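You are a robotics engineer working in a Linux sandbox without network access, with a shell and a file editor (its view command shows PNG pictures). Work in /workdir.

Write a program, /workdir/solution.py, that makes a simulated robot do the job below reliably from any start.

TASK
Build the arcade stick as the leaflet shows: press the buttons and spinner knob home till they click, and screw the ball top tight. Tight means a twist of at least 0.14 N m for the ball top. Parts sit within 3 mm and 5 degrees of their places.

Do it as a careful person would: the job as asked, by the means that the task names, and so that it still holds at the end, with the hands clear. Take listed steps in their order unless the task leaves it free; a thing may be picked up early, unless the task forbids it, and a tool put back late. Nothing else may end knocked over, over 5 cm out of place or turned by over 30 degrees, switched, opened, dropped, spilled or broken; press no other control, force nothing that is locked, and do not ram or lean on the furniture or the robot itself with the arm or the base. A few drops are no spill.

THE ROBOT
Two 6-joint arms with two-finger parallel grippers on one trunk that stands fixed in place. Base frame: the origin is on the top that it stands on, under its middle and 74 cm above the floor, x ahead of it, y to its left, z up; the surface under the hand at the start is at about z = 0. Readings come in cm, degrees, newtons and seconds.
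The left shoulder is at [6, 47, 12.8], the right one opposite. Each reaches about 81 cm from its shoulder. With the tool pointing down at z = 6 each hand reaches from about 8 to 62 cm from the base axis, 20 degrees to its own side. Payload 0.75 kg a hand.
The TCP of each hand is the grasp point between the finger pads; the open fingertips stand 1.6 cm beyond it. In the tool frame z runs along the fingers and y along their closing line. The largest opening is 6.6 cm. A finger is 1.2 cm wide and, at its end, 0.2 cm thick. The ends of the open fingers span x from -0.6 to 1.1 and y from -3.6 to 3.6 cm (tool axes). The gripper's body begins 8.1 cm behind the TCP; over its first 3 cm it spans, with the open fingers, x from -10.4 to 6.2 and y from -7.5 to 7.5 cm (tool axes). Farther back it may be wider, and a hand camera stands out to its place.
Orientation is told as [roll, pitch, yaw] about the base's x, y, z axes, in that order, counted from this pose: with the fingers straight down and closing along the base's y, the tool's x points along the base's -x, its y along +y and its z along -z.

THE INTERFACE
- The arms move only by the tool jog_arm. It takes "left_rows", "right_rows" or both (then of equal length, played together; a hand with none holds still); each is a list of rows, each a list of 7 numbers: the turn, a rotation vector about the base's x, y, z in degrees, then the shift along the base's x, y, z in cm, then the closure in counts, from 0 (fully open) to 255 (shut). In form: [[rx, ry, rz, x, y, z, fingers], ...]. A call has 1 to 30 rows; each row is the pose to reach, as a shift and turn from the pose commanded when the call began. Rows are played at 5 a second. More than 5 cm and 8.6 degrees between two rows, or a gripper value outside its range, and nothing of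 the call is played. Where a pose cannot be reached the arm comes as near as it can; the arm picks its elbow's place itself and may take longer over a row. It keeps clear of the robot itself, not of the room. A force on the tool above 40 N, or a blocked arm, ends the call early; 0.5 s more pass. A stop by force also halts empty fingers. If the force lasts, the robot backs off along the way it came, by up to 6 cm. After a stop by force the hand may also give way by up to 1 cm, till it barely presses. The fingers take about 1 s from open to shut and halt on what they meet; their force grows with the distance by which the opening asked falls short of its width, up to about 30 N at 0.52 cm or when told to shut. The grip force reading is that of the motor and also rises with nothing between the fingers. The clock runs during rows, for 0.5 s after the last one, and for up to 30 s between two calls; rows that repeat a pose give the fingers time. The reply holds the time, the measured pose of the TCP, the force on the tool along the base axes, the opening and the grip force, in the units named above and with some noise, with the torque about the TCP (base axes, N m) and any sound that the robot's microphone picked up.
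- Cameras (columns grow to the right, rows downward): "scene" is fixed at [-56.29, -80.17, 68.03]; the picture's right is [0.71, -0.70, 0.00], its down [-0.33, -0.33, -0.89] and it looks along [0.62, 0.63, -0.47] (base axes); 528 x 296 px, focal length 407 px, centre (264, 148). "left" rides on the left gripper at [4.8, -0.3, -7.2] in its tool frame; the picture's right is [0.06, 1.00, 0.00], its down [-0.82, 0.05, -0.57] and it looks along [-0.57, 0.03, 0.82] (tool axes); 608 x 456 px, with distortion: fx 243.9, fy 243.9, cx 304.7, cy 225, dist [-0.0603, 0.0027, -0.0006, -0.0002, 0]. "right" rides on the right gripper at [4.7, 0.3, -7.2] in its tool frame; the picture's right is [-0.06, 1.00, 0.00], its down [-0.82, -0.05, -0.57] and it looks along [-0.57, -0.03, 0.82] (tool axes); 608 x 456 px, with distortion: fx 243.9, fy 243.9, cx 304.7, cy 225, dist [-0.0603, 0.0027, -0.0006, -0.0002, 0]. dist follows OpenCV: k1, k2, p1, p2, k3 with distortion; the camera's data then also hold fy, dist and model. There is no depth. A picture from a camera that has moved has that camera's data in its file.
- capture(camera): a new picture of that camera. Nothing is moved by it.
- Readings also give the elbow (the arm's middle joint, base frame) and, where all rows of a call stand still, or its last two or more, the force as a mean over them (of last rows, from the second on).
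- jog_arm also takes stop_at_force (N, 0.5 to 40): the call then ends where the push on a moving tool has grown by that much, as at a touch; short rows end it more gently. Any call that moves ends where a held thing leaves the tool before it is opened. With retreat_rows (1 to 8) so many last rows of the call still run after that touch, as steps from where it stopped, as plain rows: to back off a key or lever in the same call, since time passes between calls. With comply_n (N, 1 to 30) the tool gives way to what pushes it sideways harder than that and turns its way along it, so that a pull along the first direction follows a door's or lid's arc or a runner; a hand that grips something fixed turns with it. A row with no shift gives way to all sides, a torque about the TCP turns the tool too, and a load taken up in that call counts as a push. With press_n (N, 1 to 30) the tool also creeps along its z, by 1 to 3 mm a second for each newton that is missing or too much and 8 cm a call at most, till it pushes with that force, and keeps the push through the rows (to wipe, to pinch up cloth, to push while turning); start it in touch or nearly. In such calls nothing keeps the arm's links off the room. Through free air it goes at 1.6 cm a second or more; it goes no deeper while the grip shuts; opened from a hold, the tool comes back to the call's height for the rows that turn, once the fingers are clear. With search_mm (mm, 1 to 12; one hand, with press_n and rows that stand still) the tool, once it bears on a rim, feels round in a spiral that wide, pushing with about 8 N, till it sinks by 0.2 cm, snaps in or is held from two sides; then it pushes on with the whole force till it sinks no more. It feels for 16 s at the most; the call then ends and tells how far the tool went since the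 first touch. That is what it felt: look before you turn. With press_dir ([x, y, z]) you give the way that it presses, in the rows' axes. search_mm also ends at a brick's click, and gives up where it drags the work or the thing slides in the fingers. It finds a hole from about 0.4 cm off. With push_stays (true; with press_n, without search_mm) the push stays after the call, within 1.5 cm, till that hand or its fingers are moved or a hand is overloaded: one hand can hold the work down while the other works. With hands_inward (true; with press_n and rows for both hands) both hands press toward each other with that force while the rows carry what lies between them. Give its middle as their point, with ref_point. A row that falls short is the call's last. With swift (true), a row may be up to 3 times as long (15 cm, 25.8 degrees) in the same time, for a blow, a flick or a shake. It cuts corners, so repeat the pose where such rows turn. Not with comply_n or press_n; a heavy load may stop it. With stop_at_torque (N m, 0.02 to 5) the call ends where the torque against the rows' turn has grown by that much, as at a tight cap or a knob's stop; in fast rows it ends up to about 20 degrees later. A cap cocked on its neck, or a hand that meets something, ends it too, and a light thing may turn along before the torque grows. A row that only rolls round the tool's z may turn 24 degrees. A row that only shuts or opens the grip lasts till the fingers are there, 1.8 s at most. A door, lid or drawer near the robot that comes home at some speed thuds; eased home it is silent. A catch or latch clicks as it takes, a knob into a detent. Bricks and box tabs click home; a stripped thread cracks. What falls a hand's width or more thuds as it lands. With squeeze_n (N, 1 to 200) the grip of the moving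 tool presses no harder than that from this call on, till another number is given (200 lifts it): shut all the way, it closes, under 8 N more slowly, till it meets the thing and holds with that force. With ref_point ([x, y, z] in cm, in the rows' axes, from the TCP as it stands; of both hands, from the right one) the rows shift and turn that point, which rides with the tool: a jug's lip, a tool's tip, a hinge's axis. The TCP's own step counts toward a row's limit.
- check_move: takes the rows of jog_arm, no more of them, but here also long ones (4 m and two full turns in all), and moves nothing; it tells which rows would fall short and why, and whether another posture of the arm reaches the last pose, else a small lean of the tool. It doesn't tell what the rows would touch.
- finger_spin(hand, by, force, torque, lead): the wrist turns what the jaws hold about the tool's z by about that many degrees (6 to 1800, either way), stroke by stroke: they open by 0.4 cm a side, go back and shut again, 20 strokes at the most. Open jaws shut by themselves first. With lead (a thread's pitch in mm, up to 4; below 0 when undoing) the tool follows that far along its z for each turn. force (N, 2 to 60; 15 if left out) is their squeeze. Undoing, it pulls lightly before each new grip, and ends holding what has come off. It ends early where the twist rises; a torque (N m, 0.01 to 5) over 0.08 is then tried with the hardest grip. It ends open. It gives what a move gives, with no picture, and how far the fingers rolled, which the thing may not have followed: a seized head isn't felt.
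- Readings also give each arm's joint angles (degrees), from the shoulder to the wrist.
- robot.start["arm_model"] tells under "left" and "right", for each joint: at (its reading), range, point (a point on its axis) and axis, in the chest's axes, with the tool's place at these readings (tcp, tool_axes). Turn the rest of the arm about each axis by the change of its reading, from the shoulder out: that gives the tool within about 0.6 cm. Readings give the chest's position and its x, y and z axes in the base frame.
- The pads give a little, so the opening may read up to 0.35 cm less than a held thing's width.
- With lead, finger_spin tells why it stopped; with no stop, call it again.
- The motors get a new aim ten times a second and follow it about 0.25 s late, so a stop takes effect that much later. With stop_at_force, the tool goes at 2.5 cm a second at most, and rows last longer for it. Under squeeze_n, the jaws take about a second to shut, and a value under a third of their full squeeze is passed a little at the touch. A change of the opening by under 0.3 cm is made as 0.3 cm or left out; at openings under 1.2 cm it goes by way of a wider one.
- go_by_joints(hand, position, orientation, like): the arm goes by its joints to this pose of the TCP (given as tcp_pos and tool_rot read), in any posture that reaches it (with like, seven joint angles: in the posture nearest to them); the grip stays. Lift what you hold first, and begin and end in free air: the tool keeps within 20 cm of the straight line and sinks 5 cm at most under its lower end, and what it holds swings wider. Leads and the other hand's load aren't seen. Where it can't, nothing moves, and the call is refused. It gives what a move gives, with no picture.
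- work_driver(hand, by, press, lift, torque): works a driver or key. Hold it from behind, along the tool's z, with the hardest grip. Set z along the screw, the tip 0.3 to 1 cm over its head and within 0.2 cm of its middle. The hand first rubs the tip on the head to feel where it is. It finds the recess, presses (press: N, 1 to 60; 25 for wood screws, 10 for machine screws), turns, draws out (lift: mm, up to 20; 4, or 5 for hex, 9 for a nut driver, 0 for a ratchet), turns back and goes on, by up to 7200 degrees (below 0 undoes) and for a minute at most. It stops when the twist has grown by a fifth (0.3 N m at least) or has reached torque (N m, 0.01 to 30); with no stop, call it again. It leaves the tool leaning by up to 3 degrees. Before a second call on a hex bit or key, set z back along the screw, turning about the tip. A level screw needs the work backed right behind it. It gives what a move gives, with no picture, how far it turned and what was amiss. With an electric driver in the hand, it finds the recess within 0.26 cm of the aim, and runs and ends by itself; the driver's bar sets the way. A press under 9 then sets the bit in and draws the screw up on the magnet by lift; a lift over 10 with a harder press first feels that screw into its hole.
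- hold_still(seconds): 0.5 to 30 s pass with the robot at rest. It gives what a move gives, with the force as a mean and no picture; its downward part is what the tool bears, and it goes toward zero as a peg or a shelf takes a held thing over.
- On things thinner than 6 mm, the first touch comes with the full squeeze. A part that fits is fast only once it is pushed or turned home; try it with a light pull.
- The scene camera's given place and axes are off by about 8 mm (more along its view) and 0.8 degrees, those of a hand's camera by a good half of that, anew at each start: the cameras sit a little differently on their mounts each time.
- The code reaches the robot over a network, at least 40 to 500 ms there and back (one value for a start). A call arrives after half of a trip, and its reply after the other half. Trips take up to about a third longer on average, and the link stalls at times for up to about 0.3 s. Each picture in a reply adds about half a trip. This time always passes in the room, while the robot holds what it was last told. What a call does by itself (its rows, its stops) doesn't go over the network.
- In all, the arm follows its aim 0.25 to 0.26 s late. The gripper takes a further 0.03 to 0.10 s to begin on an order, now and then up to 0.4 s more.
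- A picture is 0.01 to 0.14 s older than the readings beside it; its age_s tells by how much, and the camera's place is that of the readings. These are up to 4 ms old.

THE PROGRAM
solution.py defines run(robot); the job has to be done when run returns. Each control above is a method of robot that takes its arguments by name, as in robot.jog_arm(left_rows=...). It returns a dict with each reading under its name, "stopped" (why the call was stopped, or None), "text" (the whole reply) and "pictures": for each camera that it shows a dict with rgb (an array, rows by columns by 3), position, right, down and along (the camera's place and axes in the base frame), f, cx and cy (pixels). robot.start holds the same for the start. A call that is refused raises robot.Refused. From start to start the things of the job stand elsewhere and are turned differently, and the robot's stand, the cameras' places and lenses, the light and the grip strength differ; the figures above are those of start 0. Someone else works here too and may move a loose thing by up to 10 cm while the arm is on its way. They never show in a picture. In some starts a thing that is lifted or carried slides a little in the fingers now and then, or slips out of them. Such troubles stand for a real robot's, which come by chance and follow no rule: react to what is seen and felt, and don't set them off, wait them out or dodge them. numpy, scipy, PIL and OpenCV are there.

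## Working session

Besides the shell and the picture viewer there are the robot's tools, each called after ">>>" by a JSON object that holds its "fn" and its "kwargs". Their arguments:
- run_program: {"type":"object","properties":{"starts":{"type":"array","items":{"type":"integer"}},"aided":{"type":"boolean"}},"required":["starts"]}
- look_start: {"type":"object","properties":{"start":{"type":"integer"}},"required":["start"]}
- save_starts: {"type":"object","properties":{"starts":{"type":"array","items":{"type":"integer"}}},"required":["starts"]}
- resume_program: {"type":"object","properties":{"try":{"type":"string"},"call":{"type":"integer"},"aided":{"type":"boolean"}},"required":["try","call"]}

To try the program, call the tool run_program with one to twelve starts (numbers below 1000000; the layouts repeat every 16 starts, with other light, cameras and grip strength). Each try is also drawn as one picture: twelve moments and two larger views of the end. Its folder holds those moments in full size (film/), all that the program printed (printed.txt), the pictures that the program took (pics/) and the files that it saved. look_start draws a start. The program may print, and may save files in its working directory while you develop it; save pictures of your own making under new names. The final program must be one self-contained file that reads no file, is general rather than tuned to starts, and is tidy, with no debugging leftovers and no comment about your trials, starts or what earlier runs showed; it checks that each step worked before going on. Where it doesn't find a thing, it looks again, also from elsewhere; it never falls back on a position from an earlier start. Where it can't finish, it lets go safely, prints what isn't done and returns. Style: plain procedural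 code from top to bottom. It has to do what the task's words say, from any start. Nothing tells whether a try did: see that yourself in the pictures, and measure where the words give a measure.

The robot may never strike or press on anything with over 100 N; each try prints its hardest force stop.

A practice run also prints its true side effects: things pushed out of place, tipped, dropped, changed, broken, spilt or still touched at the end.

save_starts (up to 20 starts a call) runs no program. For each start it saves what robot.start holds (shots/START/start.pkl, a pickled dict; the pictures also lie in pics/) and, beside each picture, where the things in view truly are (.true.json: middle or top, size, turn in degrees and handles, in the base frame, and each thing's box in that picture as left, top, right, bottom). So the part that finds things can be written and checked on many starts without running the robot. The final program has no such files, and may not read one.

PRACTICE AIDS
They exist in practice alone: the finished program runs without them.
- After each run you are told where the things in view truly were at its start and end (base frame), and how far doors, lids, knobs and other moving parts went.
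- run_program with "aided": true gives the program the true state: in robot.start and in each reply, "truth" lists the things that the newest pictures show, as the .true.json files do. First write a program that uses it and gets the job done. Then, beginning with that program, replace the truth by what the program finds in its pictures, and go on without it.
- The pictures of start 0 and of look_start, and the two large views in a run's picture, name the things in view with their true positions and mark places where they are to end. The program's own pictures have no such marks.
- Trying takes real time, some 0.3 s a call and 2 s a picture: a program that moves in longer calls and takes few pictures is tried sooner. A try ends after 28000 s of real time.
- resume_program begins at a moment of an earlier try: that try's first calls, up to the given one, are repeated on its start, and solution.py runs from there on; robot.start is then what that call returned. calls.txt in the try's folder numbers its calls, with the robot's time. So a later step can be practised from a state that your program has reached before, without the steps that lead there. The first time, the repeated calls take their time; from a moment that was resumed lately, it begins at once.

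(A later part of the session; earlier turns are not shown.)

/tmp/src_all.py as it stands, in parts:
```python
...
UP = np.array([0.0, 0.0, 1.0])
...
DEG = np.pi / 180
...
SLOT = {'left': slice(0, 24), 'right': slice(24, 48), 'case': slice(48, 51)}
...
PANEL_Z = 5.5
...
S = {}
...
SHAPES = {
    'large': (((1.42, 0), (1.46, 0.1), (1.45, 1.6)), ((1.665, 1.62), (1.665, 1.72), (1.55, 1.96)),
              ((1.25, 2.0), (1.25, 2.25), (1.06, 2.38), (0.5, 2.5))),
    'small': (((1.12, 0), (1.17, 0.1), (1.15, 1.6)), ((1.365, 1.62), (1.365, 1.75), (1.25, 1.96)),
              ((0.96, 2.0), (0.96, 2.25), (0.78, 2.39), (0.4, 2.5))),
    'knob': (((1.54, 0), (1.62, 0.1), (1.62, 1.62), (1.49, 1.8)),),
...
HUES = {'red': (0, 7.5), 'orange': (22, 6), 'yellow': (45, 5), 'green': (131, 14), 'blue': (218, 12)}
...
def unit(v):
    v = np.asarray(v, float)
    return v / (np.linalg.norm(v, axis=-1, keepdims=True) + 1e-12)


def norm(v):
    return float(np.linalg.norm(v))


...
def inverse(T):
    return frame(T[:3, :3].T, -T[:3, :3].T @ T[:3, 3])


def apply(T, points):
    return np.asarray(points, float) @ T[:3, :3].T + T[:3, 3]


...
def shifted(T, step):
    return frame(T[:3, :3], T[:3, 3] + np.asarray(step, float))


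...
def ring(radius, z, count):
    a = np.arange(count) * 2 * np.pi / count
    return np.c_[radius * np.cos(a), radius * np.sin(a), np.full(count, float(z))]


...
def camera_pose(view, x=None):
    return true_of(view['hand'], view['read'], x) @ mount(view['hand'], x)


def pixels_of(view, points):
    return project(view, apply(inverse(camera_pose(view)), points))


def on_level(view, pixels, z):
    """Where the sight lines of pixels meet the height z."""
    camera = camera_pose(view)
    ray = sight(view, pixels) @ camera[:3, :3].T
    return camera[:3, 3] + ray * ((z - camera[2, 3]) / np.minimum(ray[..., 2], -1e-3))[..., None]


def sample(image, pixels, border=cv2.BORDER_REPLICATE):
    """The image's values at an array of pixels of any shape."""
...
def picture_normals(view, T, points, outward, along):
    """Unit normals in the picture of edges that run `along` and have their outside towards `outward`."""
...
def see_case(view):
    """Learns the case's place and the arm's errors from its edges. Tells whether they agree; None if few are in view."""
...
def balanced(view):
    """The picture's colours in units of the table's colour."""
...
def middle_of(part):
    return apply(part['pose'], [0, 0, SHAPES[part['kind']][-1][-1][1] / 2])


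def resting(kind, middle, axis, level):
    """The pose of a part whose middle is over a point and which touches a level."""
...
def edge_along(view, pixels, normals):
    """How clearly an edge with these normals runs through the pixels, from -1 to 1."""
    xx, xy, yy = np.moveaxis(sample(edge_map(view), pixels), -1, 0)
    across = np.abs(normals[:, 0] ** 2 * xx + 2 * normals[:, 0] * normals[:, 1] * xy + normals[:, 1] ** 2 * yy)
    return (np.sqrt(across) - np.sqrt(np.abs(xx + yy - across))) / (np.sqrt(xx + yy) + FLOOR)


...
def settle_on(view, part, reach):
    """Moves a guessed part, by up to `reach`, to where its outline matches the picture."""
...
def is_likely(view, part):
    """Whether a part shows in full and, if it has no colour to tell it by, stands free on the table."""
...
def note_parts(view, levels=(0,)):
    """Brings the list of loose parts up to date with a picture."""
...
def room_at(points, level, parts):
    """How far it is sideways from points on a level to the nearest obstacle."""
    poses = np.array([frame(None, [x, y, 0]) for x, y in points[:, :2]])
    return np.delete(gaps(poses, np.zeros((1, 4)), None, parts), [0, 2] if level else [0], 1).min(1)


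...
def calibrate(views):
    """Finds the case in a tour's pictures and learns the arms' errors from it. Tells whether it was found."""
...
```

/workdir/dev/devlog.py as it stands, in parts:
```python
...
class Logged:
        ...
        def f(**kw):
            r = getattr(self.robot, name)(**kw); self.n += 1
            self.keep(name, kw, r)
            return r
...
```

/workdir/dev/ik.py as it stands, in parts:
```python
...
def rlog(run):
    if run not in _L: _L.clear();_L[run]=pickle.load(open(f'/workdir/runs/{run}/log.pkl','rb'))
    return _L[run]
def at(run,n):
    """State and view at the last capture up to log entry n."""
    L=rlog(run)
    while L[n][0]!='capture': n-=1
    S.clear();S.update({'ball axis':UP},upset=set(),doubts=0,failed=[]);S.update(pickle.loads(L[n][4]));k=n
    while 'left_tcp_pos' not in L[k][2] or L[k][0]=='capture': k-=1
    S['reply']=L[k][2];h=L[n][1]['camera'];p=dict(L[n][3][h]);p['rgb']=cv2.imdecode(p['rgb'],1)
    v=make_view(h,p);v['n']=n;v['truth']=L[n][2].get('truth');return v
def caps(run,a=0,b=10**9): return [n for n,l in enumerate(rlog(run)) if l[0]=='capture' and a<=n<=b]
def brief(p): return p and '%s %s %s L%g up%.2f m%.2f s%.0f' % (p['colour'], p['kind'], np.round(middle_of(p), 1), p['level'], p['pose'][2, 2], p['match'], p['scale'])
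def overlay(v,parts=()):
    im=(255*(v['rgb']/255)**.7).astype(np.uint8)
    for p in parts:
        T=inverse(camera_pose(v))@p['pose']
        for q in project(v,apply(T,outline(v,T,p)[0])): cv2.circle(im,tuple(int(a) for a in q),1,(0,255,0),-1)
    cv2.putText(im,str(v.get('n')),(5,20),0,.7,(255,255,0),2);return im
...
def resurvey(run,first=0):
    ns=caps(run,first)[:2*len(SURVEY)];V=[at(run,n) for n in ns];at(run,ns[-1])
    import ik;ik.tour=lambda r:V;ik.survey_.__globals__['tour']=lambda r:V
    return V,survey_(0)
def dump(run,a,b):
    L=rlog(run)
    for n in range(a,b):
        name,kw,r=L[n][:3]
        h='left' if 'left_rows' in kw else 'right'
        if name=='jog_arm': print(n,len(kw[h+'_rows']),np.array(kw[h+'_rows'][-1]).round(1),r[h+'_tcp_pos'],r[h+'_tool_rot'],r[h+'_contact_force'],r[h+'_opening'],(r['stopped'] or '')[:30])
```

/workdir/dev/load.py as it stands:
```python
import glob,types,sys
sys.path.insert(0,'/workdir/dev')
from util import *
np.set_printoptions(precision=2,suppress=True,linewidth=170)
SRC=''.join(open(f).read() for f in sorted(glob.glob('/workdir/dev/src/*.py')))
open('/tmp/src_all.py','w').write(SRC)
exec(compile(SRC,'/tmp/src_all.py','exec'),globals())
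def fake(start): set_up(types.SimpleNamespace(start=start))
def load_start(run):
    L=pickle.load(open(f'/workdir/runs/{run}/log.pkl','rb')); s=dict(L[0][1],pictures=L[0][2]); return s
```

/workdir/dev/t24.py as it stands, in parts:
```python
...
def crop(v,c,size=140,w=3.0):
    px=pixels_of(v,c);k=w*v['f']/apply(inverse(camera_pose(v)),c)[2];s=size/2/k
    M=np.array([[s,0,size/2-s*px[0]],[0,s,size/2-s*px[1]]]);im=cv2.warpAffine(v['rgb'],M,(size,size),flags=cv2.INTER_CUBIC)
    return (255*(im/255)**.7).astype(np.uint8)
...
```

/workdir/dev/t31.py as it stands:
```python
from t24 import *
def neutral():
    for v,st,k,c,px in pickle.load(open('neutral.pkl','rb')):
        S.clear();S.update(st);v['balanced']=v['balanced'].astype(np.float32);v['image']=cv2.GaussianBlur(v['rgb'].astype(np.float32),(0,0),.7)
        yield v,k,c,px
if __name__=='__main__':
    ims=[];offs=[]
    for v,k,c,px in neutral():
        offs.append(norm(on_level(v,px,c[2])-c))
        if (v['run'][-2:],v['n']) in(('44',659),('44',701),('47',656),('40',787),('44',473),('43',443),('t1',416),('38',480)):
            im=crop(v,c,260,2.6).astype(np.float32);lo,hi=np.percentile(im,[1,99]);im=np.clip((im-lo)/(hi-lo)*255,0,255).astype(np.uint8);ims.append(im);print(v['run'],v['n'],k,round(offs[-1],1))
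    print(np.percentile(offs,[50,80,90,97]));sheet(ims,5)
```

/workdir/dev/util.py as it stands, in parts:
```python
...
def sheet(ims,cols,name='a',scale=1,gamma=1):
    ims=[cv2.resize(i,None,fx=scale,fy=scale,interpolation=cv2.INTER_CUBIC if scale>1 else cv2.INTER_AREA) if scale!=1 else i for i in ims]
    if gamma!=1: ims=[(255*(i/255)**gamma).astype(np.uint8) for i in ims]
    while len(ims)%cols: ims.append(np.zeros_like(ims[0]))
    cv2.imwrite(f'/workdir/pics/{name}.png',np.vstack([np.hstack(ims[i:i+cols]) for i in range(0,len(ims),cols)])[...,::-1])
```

```bash
cd /workdir/dev; export OMP_NUM_THREADS=1; cat > t33.py <<'E'
from t31 import *
rows=[];ims=[]
for v,k,c,px in neutral():
    def guess(kind):
        part=dict(kind=kind,colour='white' if kind=='small' else 'grey',level=0,pose=resting(kind,[0,0,0],UP,0));m=middle_of(part)
        return dict(part,pose=shifted(part['pose'],on_level(v,px,m[2])-m))
    P={kind:settle_on(v,guess(kind),1.9) for kind in('small','knob')}
    p=P[k]
    inside = np.vstack([ring(0.9 * r, z, 12) for r, z in np.vstack(SHAPES[p['kind']])])
    values = sample(balanced(v), pixels_of(v, apply(p['pose'], inside)))
    plain = ((values.min(1) > 0.7 * values.max(1)) & (values.max(1) > 0.25)).mean()
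    around = sample(balanced(v)[..., 1], pixels_of(v, ring(3.2, -0.5, 32) + middle_of(p)))
    ot=np.mean(around > 0.6 * max(around.max(), 0.85));room=room_at(middle_of(p)[None], 0, [])[0]
    def ringedge(p,r,z):
        T=inverse(camera_pose(v))@p['pose'];pts=ring(r,z,40);o=unit(pts*[1,1,0]);q,nn=picture_normals(v,T,pts,o,np.cross(UP,o));return edge_along(v,q,nn).mean()
    rows.append((k=='knob',P['small']['match'],P['knob']['match'],P['small'].get('crease',0),ringedge(P['small'],.97,2.1),plain,ot,room,p['scale']))
    o='small' if k=='knob' else 'knob'
    if not is_likely(v,p) or p['match']<P[o]['match']+.08:
        print(v['run'],v['n'],k,np.array(rows[-1][1:]),round(norm((middle_of(p)-c)[:2]),1))
        im=crop(v,c,200,4.5).astype(np.float32);lo,hi=np.percentile(im,[1,99]);ims.append(np.clip((im-lo)/(hi-lo)*255,0,255).astype(np.uint8))
R=np.array(rows,float)
for i in (0,1): print(np.percentile(R[R[:,0]==i][:,1:],[0,5,50,95,100],0))
sheet(ims,6)
E
python t33.py
```

```text
020_start1 416 small [ 0.66  0.58  0.27  0.42  1.    0.97  9.16 12.86] 0.7
020_start14 973 small [ 1.1   0.78  0.28  0.74  0.02  0.91  4.66 14.92] 1.9
022_start14 513 small [ 1.12  0.77  0.27  0.75  0.02  0.91  4.67 14.96] 1.9
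025_start35 516 knob [ 0.78  0.84  0.02  0.37  1.    0.69  4.22 16.21] 0.4
025_start40 787 knob [ 0.36  0.59 -0.07  0.15  1.    0.5   4.52 16.26] 0.5
025_start41 501 knob [ 0.8   0.84 -0.03  0.58  1.    0.91  4.32 14.56] 0.1
025_start41 560 knob [ 0.75  0.81  0.02  0.42  1.    0.81  7.6  14.48] 0.2
025_start43 446 small [ 0.68  0.33  0.31  0.52  0.98  0.59  7.42 17.24] 0.2
025_start44 475 small [ 0.41  0.43 -0.15  0.46  0.97  0.94 11.32 17.95] 0.5
025_start44 659 knob [ 0.36  0.66 -0.09 -0.01  1.    0.59  9.73 15.05] 0.6
025_start44 673 knob [ 0.36  0.59 -0.08  0.11  1.    0.56  9.87 16.33] 0.6
025_start44 687 knob [ 0.41  0.69 -0.08  0.12  1.    0.56  9.8  16.45] 0.5
025_start44 701 knob [ 0.35  0.63 -0.09  0.12  1.    0.56  9.75 16.35] 0.5
025_start47 656 knob [ 0.67  0.65 -0.    0.29  0.94  0.88 11.84 16.96] 0.2
[[ 0.41  0.22 -0.15  0.38  0.02  0.53  3.89 11.7 ]
 [ 0.71  0.39  0.25  0.47  1.    0.59  4.34 14.39]
 [ 0.92  0.51  0.33  0.58  1.    0.94  7.43 16.52]
 [ 1.11  0.76  0.46  0.71  1.    1.   11.68 18.17]
 [ 1.14  0.81  0.53  0.75  1.    1.   17.17 19.58]]
[[ 0.31  0.59 -0.21 -0.01  0.94  0.5   3.89 12.04]
 [ 0.36  0.61 -0.11  0.11  1.    0.56  4.07 12.52]
 [ 0.49  0.8  -0.05  0.25  1.    0.88  6.61 16.48]
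 [ 0.74  1.03  0.01  0.41  1.    1.   14.08 18.14]
 [ 0.8   1.06  0.02  0.58  1.    1.   21.28 18.85]]
```

View /workdir/pics/a.png

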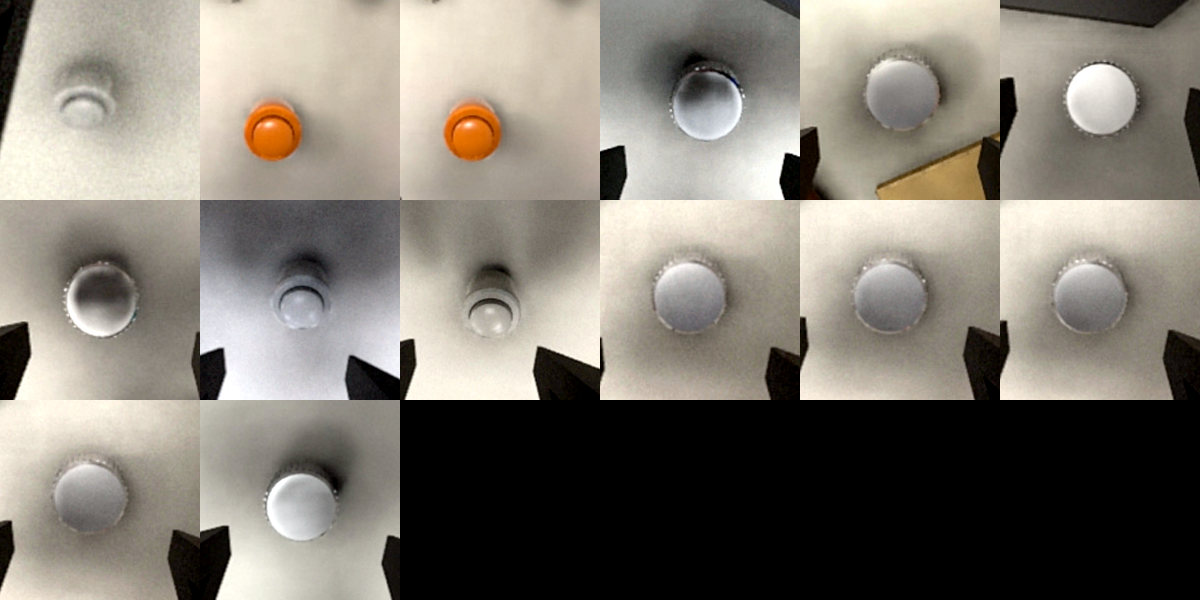

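```bash
cd /workdir/dev; export OMP_NUM_THREADS=1; cat t22.py; cat mkset.py; ls /workdir/runs | tr '\n' ' '; python - <<'E'
from ik import *
L=rlog('025_start44')
print([ (t['name'],t['centre'],t.get('tilt')) for t in L[0][2]['truth']])
E
```

```text
from ik import *
run=sys.argv[1];ims=[]
for n in map(int,sys.argv[2:]):
    v=at(run,n);see_case(v);P=[]
    for level in(0,PANEL_Z):
      for px,c in seeds(v,panel_mask(v) if level else table_mask(v),level):
        p=identify(v,px,c,level);P.append(p)
        if p['match']>.42: print(v['n'],brief(p),is_likely(v,p),p.get('crease'))
    ims.append(overlay(v,[p for p in P if p['match']>.42]))
sheet(ims,min(len(ims),3),scale=.8)
# collects close views of loose parts with truth into dev/set/<run>.pkl
from ik import *
import os
KIND={'large':'large','small':'small','spinner':'knob','ball':'ball','shaft':'sleeve','dust':'washer'}
os.makedirs('set',exist_ok=True)
for run in sys.argv[1:]:
    out=[];seen={}
    for n in caps(run):
        v=at(run,n)
        if S['held'][v['hand']] or S['P'][48,48]==0 or not v['truth']: continue
        cam=camera_pose(v)[:3,3];T=[]
        for t in v['truth']:
            k=KIND.get(t['name'].split()[0])
            if not k or t['centre'][2]>4: continue
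            c=np.array(t['centre']);sc=v['f']/norm(c-cam);px=pixels_of(v,c+ring(2.2,0,8))
            key=(k,*np.round(c[:2]))
            if sc>11 and is_set(v['free'],px).mean()>.8 and seen.get(key,0)<4: T.append((k,c,t['tilt']));seen[key]=seen.get(key,0)+1
        if T:
            L=rlog(run);out.append((run,n,L[n][4],L[n][3][v['hand']],v['hand'],{k:x for k,x in S['reply'].items() if k not in('truth','text')},T))
    pickle.dump(out,open(f'set/{run}.pkl','wb'));print(run,len(out))
002_start6 003_start0 004_start0 004_start13 004_start2 004_start6 005_start0 005_start13 005_start14 006_start0 007_start0 007_start5 008_start5 009_start0 010_start0 011_start0 012_start0 013_start17 013_start19 013_start20 013_start23 013_start25 013_start26 013_start29 013_start30 014_start0 015_start0 016_start0 016_start1 017_start0 018_start0 019_start0 020_start1 020_start10 020_start14 020_start4 021_start14 022_start1 022_start10 022_start14 022_start4 023_start4 024_start10 025_start32 025_start34 025_start35 025_start37 025_start38 025_start39 025_start40 025_start41 025_start43 025_start44 025_start45 025_start47 [('arcade stick case', [33.6, 11.7, 4.6], 0), ('shaft sleeve', [31.3, 45.8, 1.3], 0), ('dust washer', [48.5, 42.3, 2.1], 0), ('large arcade button', [31.8, -31.8, 1.2], 0), ('large arcade button', [35.8, -13.0, 1.2], 0), ('large arcade button', [10.9, 3.5, 1.2], 0), ('large arcade button', [27.2, -22.9, 1.2], 0), ('large arcade button', [43.2, -18.4, 1.2], 0), ('large arcade button', [25.0, -35.5, 1.2], 0), ('large arcade button', [46.9, -27.3, 1.2], 0), ('small arcade button', [40.6, 52.3, 1.2], 0), ('small arcade button', [21.3, 52.1, 1.2], 0), ('small arcade button', [26.1, 57.4, 1.2], 0), ('small arcade button', [12.2, 24.4, 1.2], 0), ('spinner knob', [35.8, 40.2,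 0.9], 0), ('ball top', [29.9, 35.7, 1.6], 0)]
```

```bash
cd /workdir/dev; export OMP_NUM_THREADS=1; mkdir -p sur; cat > mksur.py <<'E'
from ik import *
KIND={'large':'large','small':'small','spinner':'knob','ball':'ball','shaft':'sleeve','dust':'washer'}
for run in sys.argv[1:]:
    L=rlog(run);V,ok=resurvey(run);tr={}
    for l in L[:V[-1]['n']+1]:
        for t in l[2].get('truth') or []:
            k=KIND.get(t['name'].split()[0])
            if k: tr[(k,*t['centre'])]=(k,np.array(t['centre']))
    for v in V:
        for key in list(v):
            if key in HUES or key in('balanced','edges','image','truth'): del v[key]
        v['rgb']=L[v['n']][3][v['hand']]['rgb']
    pickle.dump((V,{k:x for k,x in S.items() if k not in('robot',)},list(tr.values())),open(f'sur/{run}.pkl','wb'));print(run,ok,len(tr))
E
(python mksur.py 022_start1 022_start10 022_start14 022_start4 025_start32 025_start34 025_start35 025_start37 & python mksur.py 025_start38 025_start39 025_start40 025_start41 025_start43 025_start44 025_start45 025_start47; wait)
cat > t34.py <<'E'
from t24 import *
def surv(run):
    V,st,T=pickle.load(open(f'/workdir/dev/sur/{run}.pkl','rb'));S.clear();S.update(st)
    for v in V: v['rgb']=cv2.imdecode(v['rgb'],1);v['image']=cv2.GaussianBlur(v['rgb'].astype(np.float32),(0,0),.7)
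    return V,T
def one(run):
    V,T=surv(run);S['parts']=[]
    for v in V: note_parts(v,(0,PANEL_Z) if '-p' in sys.argv else (0,))
    out=[];used=set();ims=[];true=[]
    for k,c in T:
        p=min(S['parts'],key=lambda p:norm((middle_of(p)-c)[:2]))
        if norm((middle_of(p)-c)[:2])>2.3: out.append('MISS %s %s'%(k,c));continue
        used.add(id(p))
        if p['kind']!=k: out.append('%s as %s v%.1f'%(k,brief(p),p['votes']))
        elif p['votes']<.3: out.append('weak %s v%.2f'%(brief(p),p['votes']))
    for p in S['parts']:
        if id(p) not in used:
            out.append('false %s v%.2f'%(brief(p),p['votes']));v=[v for v in V if v['time']==p['time']][0];ims.append(crop(v,middle_of(p),140,6))
    return run,out,ims
if __name__=='__main__':
    import multiprocessing,os
    ims=[]
    for run,out,im in multiprocessing.Pool(2).map(one,[f[:-4] for f in sorted(os.listdir('sur'))],1):
        print(run,*out,sep='\n    ');ims+=im
    if ims: sheet(ims[:50],10)
E
time python t34.py
```

```text
025_start38 True 16
025_start39 True 16
025_start40 True 16
025_start41 True 16
025_start43 True 16
025_start44 True 16
025_start45 True 15
025_start47 True 16
022_start1 True 16
022_start10 True 16
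022_start14 True 16
022_start4 True 16
025_start32 True 16
025_start34 True 15
025_start35 True 16
025_start37 True 16
022_start1
    ball as red large [30.5 16.1  1.2] L0 up1.00 m0.95 s6 v1.0
022_start10
    ball as red large [31.9 33.1  1.3] L0 up1.00 m0.94 s7 v1.0
022_start14
    ball as red large [15.9 20.   1.2] L0 up1.00 m0.94 s7 v1.0
022_start4
    ball as red large [25.5 22.2  1.2] L0 up1.00 m0.94 s6 v1.0
025_start32
    ball as red large [26.4 28.4  1.2] L0 up1.00 m0.93 s7 v1.0
025_start34
025_start35
    weak red large [  7.8 -29.8   1.2] L0 up1.00 m0.88 s5 v0.26
025_start37
025_start38
    ball as red large [ 5.9 14.8  1.3] L0 up1.00 m0.93 s8 v1.0
025_start39
    knob as white small [19.1 30.   1.3] L0 up1.00 m1.03 s7 v1.0
025_start40
    ball as red large [53.7 36.9  1.2] L0 up1.00 m0.95 s7 v1.0
025_start41
    ball as red large [37.2 49.9  1.2] L0 up1.00 m0.92 s7 v1.0
025_start43
    weak yellow large [  9.8 -32.5   1.2] L0 up1.00 m0.65 s7 v0.23
    ball as red large [ 8.  24.5  1.3] L0 up1.00 m0.92 s7 v1.0
    false grey knob [11.8 17.2  0.9] L0 up1.00 m0.71 s7 v0.09
025_start44
    MISS large [ 31.8 -31.8   1.2]
    MISS large [ 27.2 -22.9   1.2]
    weak blue large [ 42.  -19.3   1.2] L0 up1.00 m0.82 s5 v0.01
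    MISS large [ 46.9 -27.3   1.2]
    ball as red large [29.5 35.1  1.3] L0 up1.00 m0.94 s7 v1.0
    weak green large [  8.6 -16.8   1.2] L0 up1.00 m0.75 s5 v0.00
    false grey knob [-2.4 37.8  0.9] L0 up1.00 m0.46 s5 v0.04
    false red large [ 45.8 -22.3   1.3] L0 up1.00 m0.72 s6 v0.10
    false blue large [ 38.1 -14.7   1.2] L0 up1.00 m0.58 s5 v0.16
    false yellow large [8.8 7.1 1.2] L0 up1.00 m0.96 s6 v1.00
    false green large [34.9 -9.1  1.2] L0 up1.00 m0.85 s7 v1.00
    false red large [ 30.2 -27.8   1.2] L0 up1.00 m0.83 s6 v0.38
    false green large [  9.8 -13.7   1.2] L0 up1.00 m0.78 s6 v0.48
    false blue large [ 25.7 -18.8   1.2] L0 up1.00 m0.87 s6 v0.97
    false blue large [ 43.5 -15.2   1.2] L0 up1.00 m0.86 s7 v1.00
    false red large [ 32.5 -28.9   1.2] L0 up1.00 m0.93 s7 v0.60
    false red large [ 48.3 -24.9   1.2] L0 up1.00 m0.91 s7 v1.00
025_start45
    false red large [11.3 17.6  1.3] L0 up1.00 m0.94 s7 v1.00
025_start47
    ball as red large [30.2 29.8  1.3] L0 up1.00 m0.93 s7 v1.0
real	2m48.891s
user	5m24.948s
sys	0m2.746s
```

```bash
cd /workdir/dev; export OMP_NUM_THREADS=1; head -40 /workdir/runs/025_start44/say.txt | cut -c1-200; cat > t35.py <<'E'
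from ik import *
run=sys.argv[1]
G=see_case.__globals__
def tr(name):
    f=G[name]
    def g(v):
        r=f(v);print(name,v['n'],v['hand'],r,v.get('agree'),S['x'][48:]*[1,1,1/DEG],S['x'][SLOT[v['hand']]][:6]/DEG,S['x'][SLOT[v['hand']]][9:12]);return r
    G[name]=g
tr('see_case');tr('see_fingers')
ns=caps(run)[:20];V=[at(run,n) for n in ns];calibrate(V)
sheet([overlay(v) for v in V],5,scale=.45)
E
python t35.py 025_start44
```

```text
44 94s survey True [ 32.7   11.09 267.27] [52.86  6.15] [48.14 41.46] 
    orange small [21.1 51.6  1.3] L0 up1.00 m0.89 s7 v0.5 
    green large [ 34.6 -13.7   1.2] L0 up1.00 m0.80 s6 v0.4 
    blue large [ 41.9 -19.3   1.2] L0 up1.00 m0.83 s5 v0.0 
    green large [  8.6 -16.8   1.2] L0 up1.00 m0.74 s5 v0.0 
    white small [11.4 24.1  1.2] L0 up1.00 m0.90 s7 v1.0 
    grey knob [35.3 39.7  0.9] L0 up1.00 m0.80 s6 v0.8 
    red washer [48.1 41.5  2.1] L2 up1.00 m1.00 s7 v1.0 
    red sleeve [31.  45.2  1.3] L0 up1.00 m0.83 s7 v1.0 
    orange small [26.1 57.   1.2] L0 up1.00 m0.94 s7 v1.0 
    yellow large [9.9 3.2 1.2] L0 up1.00 m0.93 s6 v0.6 
    white small [40.5 51.5  1.2] L0 up1.00 m0.88 s7 v1.0 
    red ball [29.5 35.1  1.6] L0 up1.00 m0.94 s7 v1.0 
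    red large [ 45.8 -22.3   1.3] L0 up1.00 m0.73 s6 v0.1 
    blue large [ 38.1 -14.7   1.2] L0 up1.00 m0.57 s5 v0.2 
    yellow large [8.8 7.1 1.2] L0 up1.00 m0.96 s6 v1.0 
    green large [34.9 -9.1  1.2] L0 up1.00 m0.84 s7 v1.0 
    red large [ 30.2 -27.8   1.2] L0 up1.00 m0.83 s6 v0.4 
    yellow large [ 26.7 -34.7   1.2] L0 up1.00 m0.93 s6 v1.0 
    green large [  9.8 -13.8   1.2] L0 up1.00 m0.80 s6 v0.5 
    blue large [ 25.7 -18.8   1.2] L0 up1.00 m0.87 s6 v1.0 
    blue large [ 43.5 -15.2   1.2] L0 up1.00 m0.86 s7 v1.0 
    red large [ 32.5 -28.9   1.2] L0 up1.00 m0.93 s7 v0.6 
    red large [ 48.3 -24.9   1.2] L0 up1.00 m0.91 s7 v1.0
44 94s choose ('large', 'red', ('far', 0)) red large [ 48.3 -24.9   1.2] L0 up1.00 m0.91 s7 v1.0
44 94s plan_carry ('right', 'tilt', 0, 0, 'side', 0.0, 'roll', -57, 1, array([14.  , -4.  ,  0.  ,  0.23])) 2.6
48 134s look_near ('right', array([ 48.28, -24.89,   1.22]), 'red')
48 134s pick_up FAIL 6.6 None ('large', [54.0, -22.1, 1.2], 0)
48 134s choose ('large', 'red', ('far', 0)) red large [ 32.5 -28.9   1.2] L0 up1.00 m0.93 s7 v0.6
48 134s plan_carry ('right', 'tilt', 0, 0, 'side', 0.0, 'roll', -54, 1, array([14.  , -4.  ,  0.  ,  0.21])) 2.5
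57 152s pick_up OK 3.17 red large [ 31.5 -30.3   1.1] L0 up1.00 m0.90 s16 v1.0 ('large', [31.5, -31.6, 3.9], 1)
59 158s see_held ok [0.8  0.93] [0.21 0.   0.85] lean 5.7 ('large', [15.9, -4.8, 5.6], 5)
67 169s choose ('large', 'red', ('far', 0)) red large [14.  -4.   1.2] L0 up1.00 m0.90 s6 v1.0
67 169s plan_carry ('left', 'tilt', 0, 0, 'side', 0.0, 'roll', 1, 3, None) 0.1
78 192s pick_up OK 3.17 red large [13.5 -4.7  1.1] L0 up1.00 m0.91 s16 v1.0 ('large', [14.8, -3.9, 4.6], 2)
80 196s see_held ok [0.93 0.93] [0.22 0.02 0.82] lean 1.1 ('large', [33.8, 12.1, 11.1], 1)
83 200s see_held ok [0.91 0.94] [0.24 0.01 0.78] lean 0.6 ('large', [33.8, 12.6, 7.9], 0)
88 205s see_held ok [0.82 0.88] [0.24 0.01 0.72] lean 0.7 ('large', [33.8, 12.5, 5.8], 0)
88 205s enter OK [-0.84  0.04  0.74]
92 211s see_seated OK [0.25 0.01 0.98] ('large', [33.8, 12.5, 5.3], 0)
see_fingers 5 left True None [0. 0. 0.] [0. 0. 0. 0. 0. 0.] [0. 0. 0.]
see_fingers 7 left True None [0. 0. 0.] [-0. -0. -0. -0. -0. -0.] [-0. -0. -0.]
see_fingers 9 left True None [0. 0. 0.] [-0. -0. -0. -0. -0. -0.] [-0. -0. -0.]
see_fingers 11 left True None [0. 0. 0.] [0. 0. 0. 0. 0. 0.] [0. 0. 0.]
see_fingers 26 right True None [0. 0. 0.] [0. 0. 0. 0. 0. 0.] [0. 0. 0.]
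see_fingers 28 right True None [0. 0. 0.] [0. 0. 0. 0. 0. 0.] [0. 0. 0.]
see_fingers 30 right True None [0. 0. 0.] [0. 0. 0. 0. 0. 0.] [0. 0. 0.]
see_fingers 32 right False None [0. 0. 0.] [0. 0. 0. 0. 0. 0.] [0. 0. 0.]
see_case 15 left True (386, 383) [ 32.83  10.92 266.91] [ 0.14 -0.05 -0.01 -2.56  0.8   0.04] [0.01 0.   0.04]
see_case 38 right False (193, 90) [ 32.83  10.92 266.91] [0. 0. 0. 0. 0. 0.] [0. 0. 0.]
see_case 36 right False (253, 115) [ 32.83  10.92 266.91] [0. 0. 0. 0. 0. 0.] [0. 0. 0.]
see_case 17 left True (266, 266) [ 32.8   10.74 266.39] [ 0.12  0.09 -0.1  -2.98  0.81  0.43] [0.01 0.   0.15]
see_case 34 right False (324, 190) [ 32.8   10.74 266.39] [-0. -0. -0. -0. -0. -0.] [-0. -0. -0.]
see_case 13 left True (212, 212) [ 32.67  11.   267.28] [ 0.11 -0.13  0.04 -3.01  0.95 -0.45] [0.01 0.   0.03]
see_case 11 left True (115, 113) [ 32.77  10.97 267.54] [ 0.11 -0.09 -0.02 -2.9   0.82 -0.69] [0.01 0.   0.09]
see_case 32 right False (355, 96) [ 32.77  10.97 267.54] [-0. -0. -0. -0. -0. -0.] [-0. -0. -0.]
see_case 19 left True (258, 258) [ 32.66  11.08 267.25] [ 0.09 -0.15 -0.42 -2.95  1.38 -0.45] [ 0.01  0.   -0.11]
see_case 40 right None None [ 32.66  11.08 267.25] [-0. -0. -0. -0. -0. -0.] [-0. -0. -0.]
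see_case 42 right False (356, 117) [ 32.66  11.08 267.25] [-0. -0. -0. -0. -0. -0.] [-0. -0. -0.]
see_case 21 left True (325, 322) [ 32.67  11.07 267.32] [ 0.06  0.09 -0.42 -2.9   1.37 -0.54] [ 0.01  0.   -0.11]
see_case 23 left True (221, 217) [ 32.7   11.09 267.32] [ 0.07  0.03 -0.2  -2.86  1.26 -0.52] [ 0.01  0.   -0.08]
see_case 44 right None None [ 32.7   11.09 267.32] [0. 0. 0. 0. 0. 0.] [0. 0. 0.]
see_case 30 right None None [ 32.7   11.09 267.32] [0. 0. 0. 0. 0. 0.] [0. 0. 0.]
see_case 9 left True (99, 95) [ 32.7   11.1  267.28] [ 0.07  0.02 -0.25 -2.84  1.32 -0.5 ] [ 0.01  0.   -0.11]
see_case 5 left None None [ 32.7   11.1  267.28] [ 0.07  0.02 -0.25 -2.84  1.32 -0.5 ] [ 0.01  0.   -0.11]
see_case 26 right None None [ 32.7   11.1  267.28] [0. 0. 0. 0. 0. 0.] [0. 0. 0.]
see_case 7 left None None [ 32.7   11.1  267.28] [ 0.07  0.02 -0.25 -2.84  1.32 -0.5 ] [ 0.01  0.   -0.11]
see_case 28 right None None [ 32.7   11.1  267.28] [0. 0. 0. 0. 0. 0.] [0. 0. 0.]
see_case 38 right False (192, 91) [ 32.7   11.1  267.28] [0. 0. 0. 0. 0. 0.] [0. 0. 0.]
see_case 36 right False (256, 114) [ 32.7   11.1  267.28] [0. 0. 0. 0. 0. 0.] [0. 0. 0.]
see_case 34 right False (323, 182) [ 32.7   11.1  267.28] [0. 0. 0. 0. 0. 0.] [0. 0. 0.]
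see_case 32 right False (355, 92) [ 32.7   11.1  267.28] [0. 0. 0. 0. 0. 0.] [0. 0. 0.]
see_case 40 right None None [ 32.7   11.1  267.28] [0. 0. 0. 0. 0. 0.] [0. 0. 0.]
see_case 42 right False (356, 115) [ 32.7   11.1  267.28] [0. 0. 0. 0. 0. 0.] [0. 0. 0.]
see_case 44 right None None [ 32.7   11.1  267.28] [0. 0. 0. 0. 0. 0.] [0. 0. 0.]
see_case 30 right None None [ 32.7   11.1  267.28] [0. 0. 0. 0. 0. 0.] [0. 0. 0.]
see_case 5 left None None [ 32.7   11.1  267.28] [ 0.07  0.02 -0.25 -2.84  1.32 -0.5 ] [ 0.01  0.   -0.11]
see_case 26 right None None [ 32.7   11.1  267.28] [0. 0. 0. 0. 0. 0.] [0. 0. 0.]
see_case 7 left None None [ 32.7   11.1  267.28] [ 0.07  0.02 -0.25 -2.84  1.32 -0.5 ] [ 0.01  0.   -0.11]
see_case 28 right None None [ 32.7   11.1  267.28] [0. 0. 0. 0. 0. 0.] [0. 0. 0.]
```

View /workdir/pics/a.png

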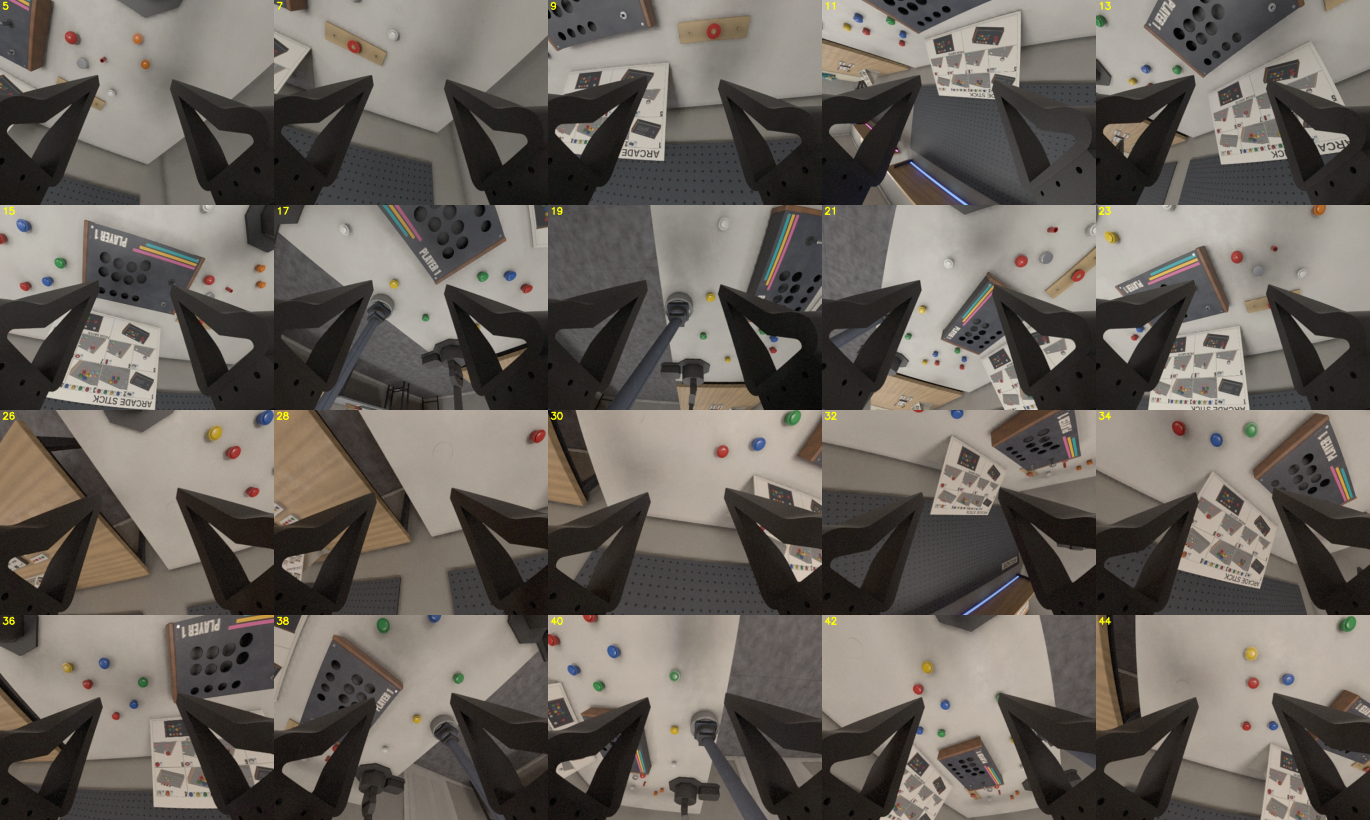

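```bash
cd /workdir/dev; export OMP_NUM_THREADS=1; diff src_025/26_detect.py src/26_detect.py; cat ed.py; grep -h "ball\|red large" /workdir/runs/025_start{32,38,40,41,43,47}/say.txt | grep "^    red" | head -30
```

```text
27a28,44
> def edge_map(view):
>     """For each pixel, the tensor of the fine steps in shade: xx, xy and yy."""
>     if 'edges' not in view:
>         shade = cv2.GaussianBlur(np.log(balanced(view) + 0.1), (0, 0), BLUR)
>         down, right = np.gradient(shade - cv2.GaussianBlur(shade, (0, 0), 4), axis=(0, 1))
>         tensor = np.stack([right * right, right * down, down * down], -1).mean(2)
>         view['edges'] = cv2.GaussianBlur(tensor, (0, 0), 0.7)
>     return view['edges']
> 
> 
> def edge_along(view, pixels, normals):
>     """How clearly an edge with these normals runs through the pixels, from -1 to 1."""
>     xx, xy, yy = np.moveaxis(sample(edge_map(view), pixels), -1, 0)
>     across = np.abs(normals[:, 0] ** 2 * xx + 2 * normals[:, 0] * normals[:, 1] * xy + normals[:, 1] ** 2 * yy)
>     return (np.sqrt(across) - np.sqrt(np.abs(xx + yy - across))) / (np.sqrt(xx + yy) + FLOOR)
> 
> 
32,38c49,55
<     count = len(points)
<     if part['colour'] not in HUES:
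<         rim = ring(*FACE_RIMS[part['kind']][int(inverse(T)[2, 3] > 1)], 40)
<         outward = unit(rim * [1, 1, 0])
<         points = np.vstack([points, rim])
<         normals = np.vstack([normals, picture_normals(view, T, rim, outward, np.cross(UP, outward))[1]])
<     shifts = grid_of(*[np.linspace(-reach, reach, 2 * min(int(reach), 9) + 1)] * 2, 0)[..., :2].reshape(-1, 2)
---
>     coloured = part['colour'] in HUES
>     if not coloured:
>         rims = np.vstack([ring(*rim, 40) for rim in FACE_RIMS[part['kind']][int(inverse(T)[2, 3] > 1)]])
>         outward = unit(rims * [1, 1, 0])
>         points = np.vstack([points, rims])
>         normals = np.vstack([normals, picture_normals(view, T, rims, outward, np.cross(UP, outward))[1]])
>     shifts = grid_of(*[np.linspace(-reach, reach, 2 * min(int(reach), 9 if coloured else 24) + 1)] * 2, 0)[..., :2].reshape(-1, 2)
40,42c57,58
<     gap = normals * max(1.3, reach / 9, 0.11 * view['f'] / T[2, 3])
<     if part['colour'] in HUES:
<         layer = colour_map(view, part['colour'])
---
>     if coloured:
>         layer, gap = colour_map(view, part['colour']), normals * max(1.3, reach / 9, 0.11 * view['f'] / T[2, 3])
45,48c61
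<         inner, outer, beyond = (np.log(sample(balanced(view)[..., 1], pixels + k * gap) + 0.1) for k in (-1, 1, 3))
<         signed = (np.arange(len(points)) >= count) & (part['colour'] == 'white')
<         step = np.where(signed, inner - outer, np.abs(inner - outer)) - 0.6 * np.abs(outer - beyond)
<         step = np.clip(step / 0.06, -0.3, 1)
---
>         step = GAIN * edge_along(view, pixels, normals)
53a67,69
> BLUR, FLOOR, GAIN = 0.6, 0.004, 1.6
> 
> 
112c128
<     reach = 0.6 if colours[0] in HUES else 1.5
---
>     reach = 0.6 if colours[0] in HUES else 1.9
def sub(f, a, b):
    import glob
    f=glob.glob('/workdir/dev/src/'+f+'*')[0]
    s=open(f).read(); assert s.count(a)==1,(f,s.count(a),a); open(f,'w').write(s.replace(a,b))
def cut(f, a, b, new):
    import glob
    f=glob.glob('/workdir/dev/src/'+f+'*')[0]
    s=open(f).read(); i=s.index(a); j=s.index(b,i) if b else len(s); open(f,'w').write(s[:i]+new+s[j:])
    red large [26.4 28.4  1.2] L0 up1.00 m0.93 s7 v1.0 
    red large [ 36.2 -19.1   1.2] L0 up1.00 m0.87 s6 v1.0 
    red large [ 38.6 -33.1   1.2] L0 up1.00 m0.88 s7 v1.0 
    red ball [ 5.8 14.8  1.6] L0 up1.00 m0.93 s8 v1.0 
    red large [ 13.7 -34.4   1.2] L0 up1.00 m0.94 s7 v0.9 
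    red large [ 27.6 -37.8   1.2] L0 up1.00 m0.93 s7 v1.0 
    red large [53.7 36.9  1.2] L0 up1.00 m0.95 s7 v1.0 
    red large [ 38.3 -17.6   1.2] L0 up1.00 m0.85 s6 v1.0 
    red large [ 51.8 -22.5   1.2] L0 up1.00 m0.80 s6 v1.0 
    red ball [53.5 36.9  1.6] L0 up1.00 m0.89 s7 v0.9 
    red large [37.2 49.9  1.2] L0 up1.00 m0.92 s7 v1.0 
    red large [ 27.5 -27.9   1.2] L0 up1.00 m0.84 s7 v1.0 
    red large [ 52.4 -37.8   1.2] L0 up1.00 m0.83 s6 v1.0 
    red large [ 8.  24.5  1.3] L0 up1.00 m0.92 s7 v1.0 
    red large [ 11.6 -14.9   1.2] L0 up1.00 m0.85 s7 v1.0 
    red large [ 46.5 -35.3   1.2] L0 up1.00 m0.94 s7 v1.0 
    red large [30.2 29.8  1.2] L0 up1.00 m0.93 s7 v1.0 
    red large [ 37.  -20.3   1.2] L0 up1.00 m0.88 s6 v1.0 
    red large [ 60.9 -22.6   1.2] L0 up1.00 m0.94 s6 v1.0
```

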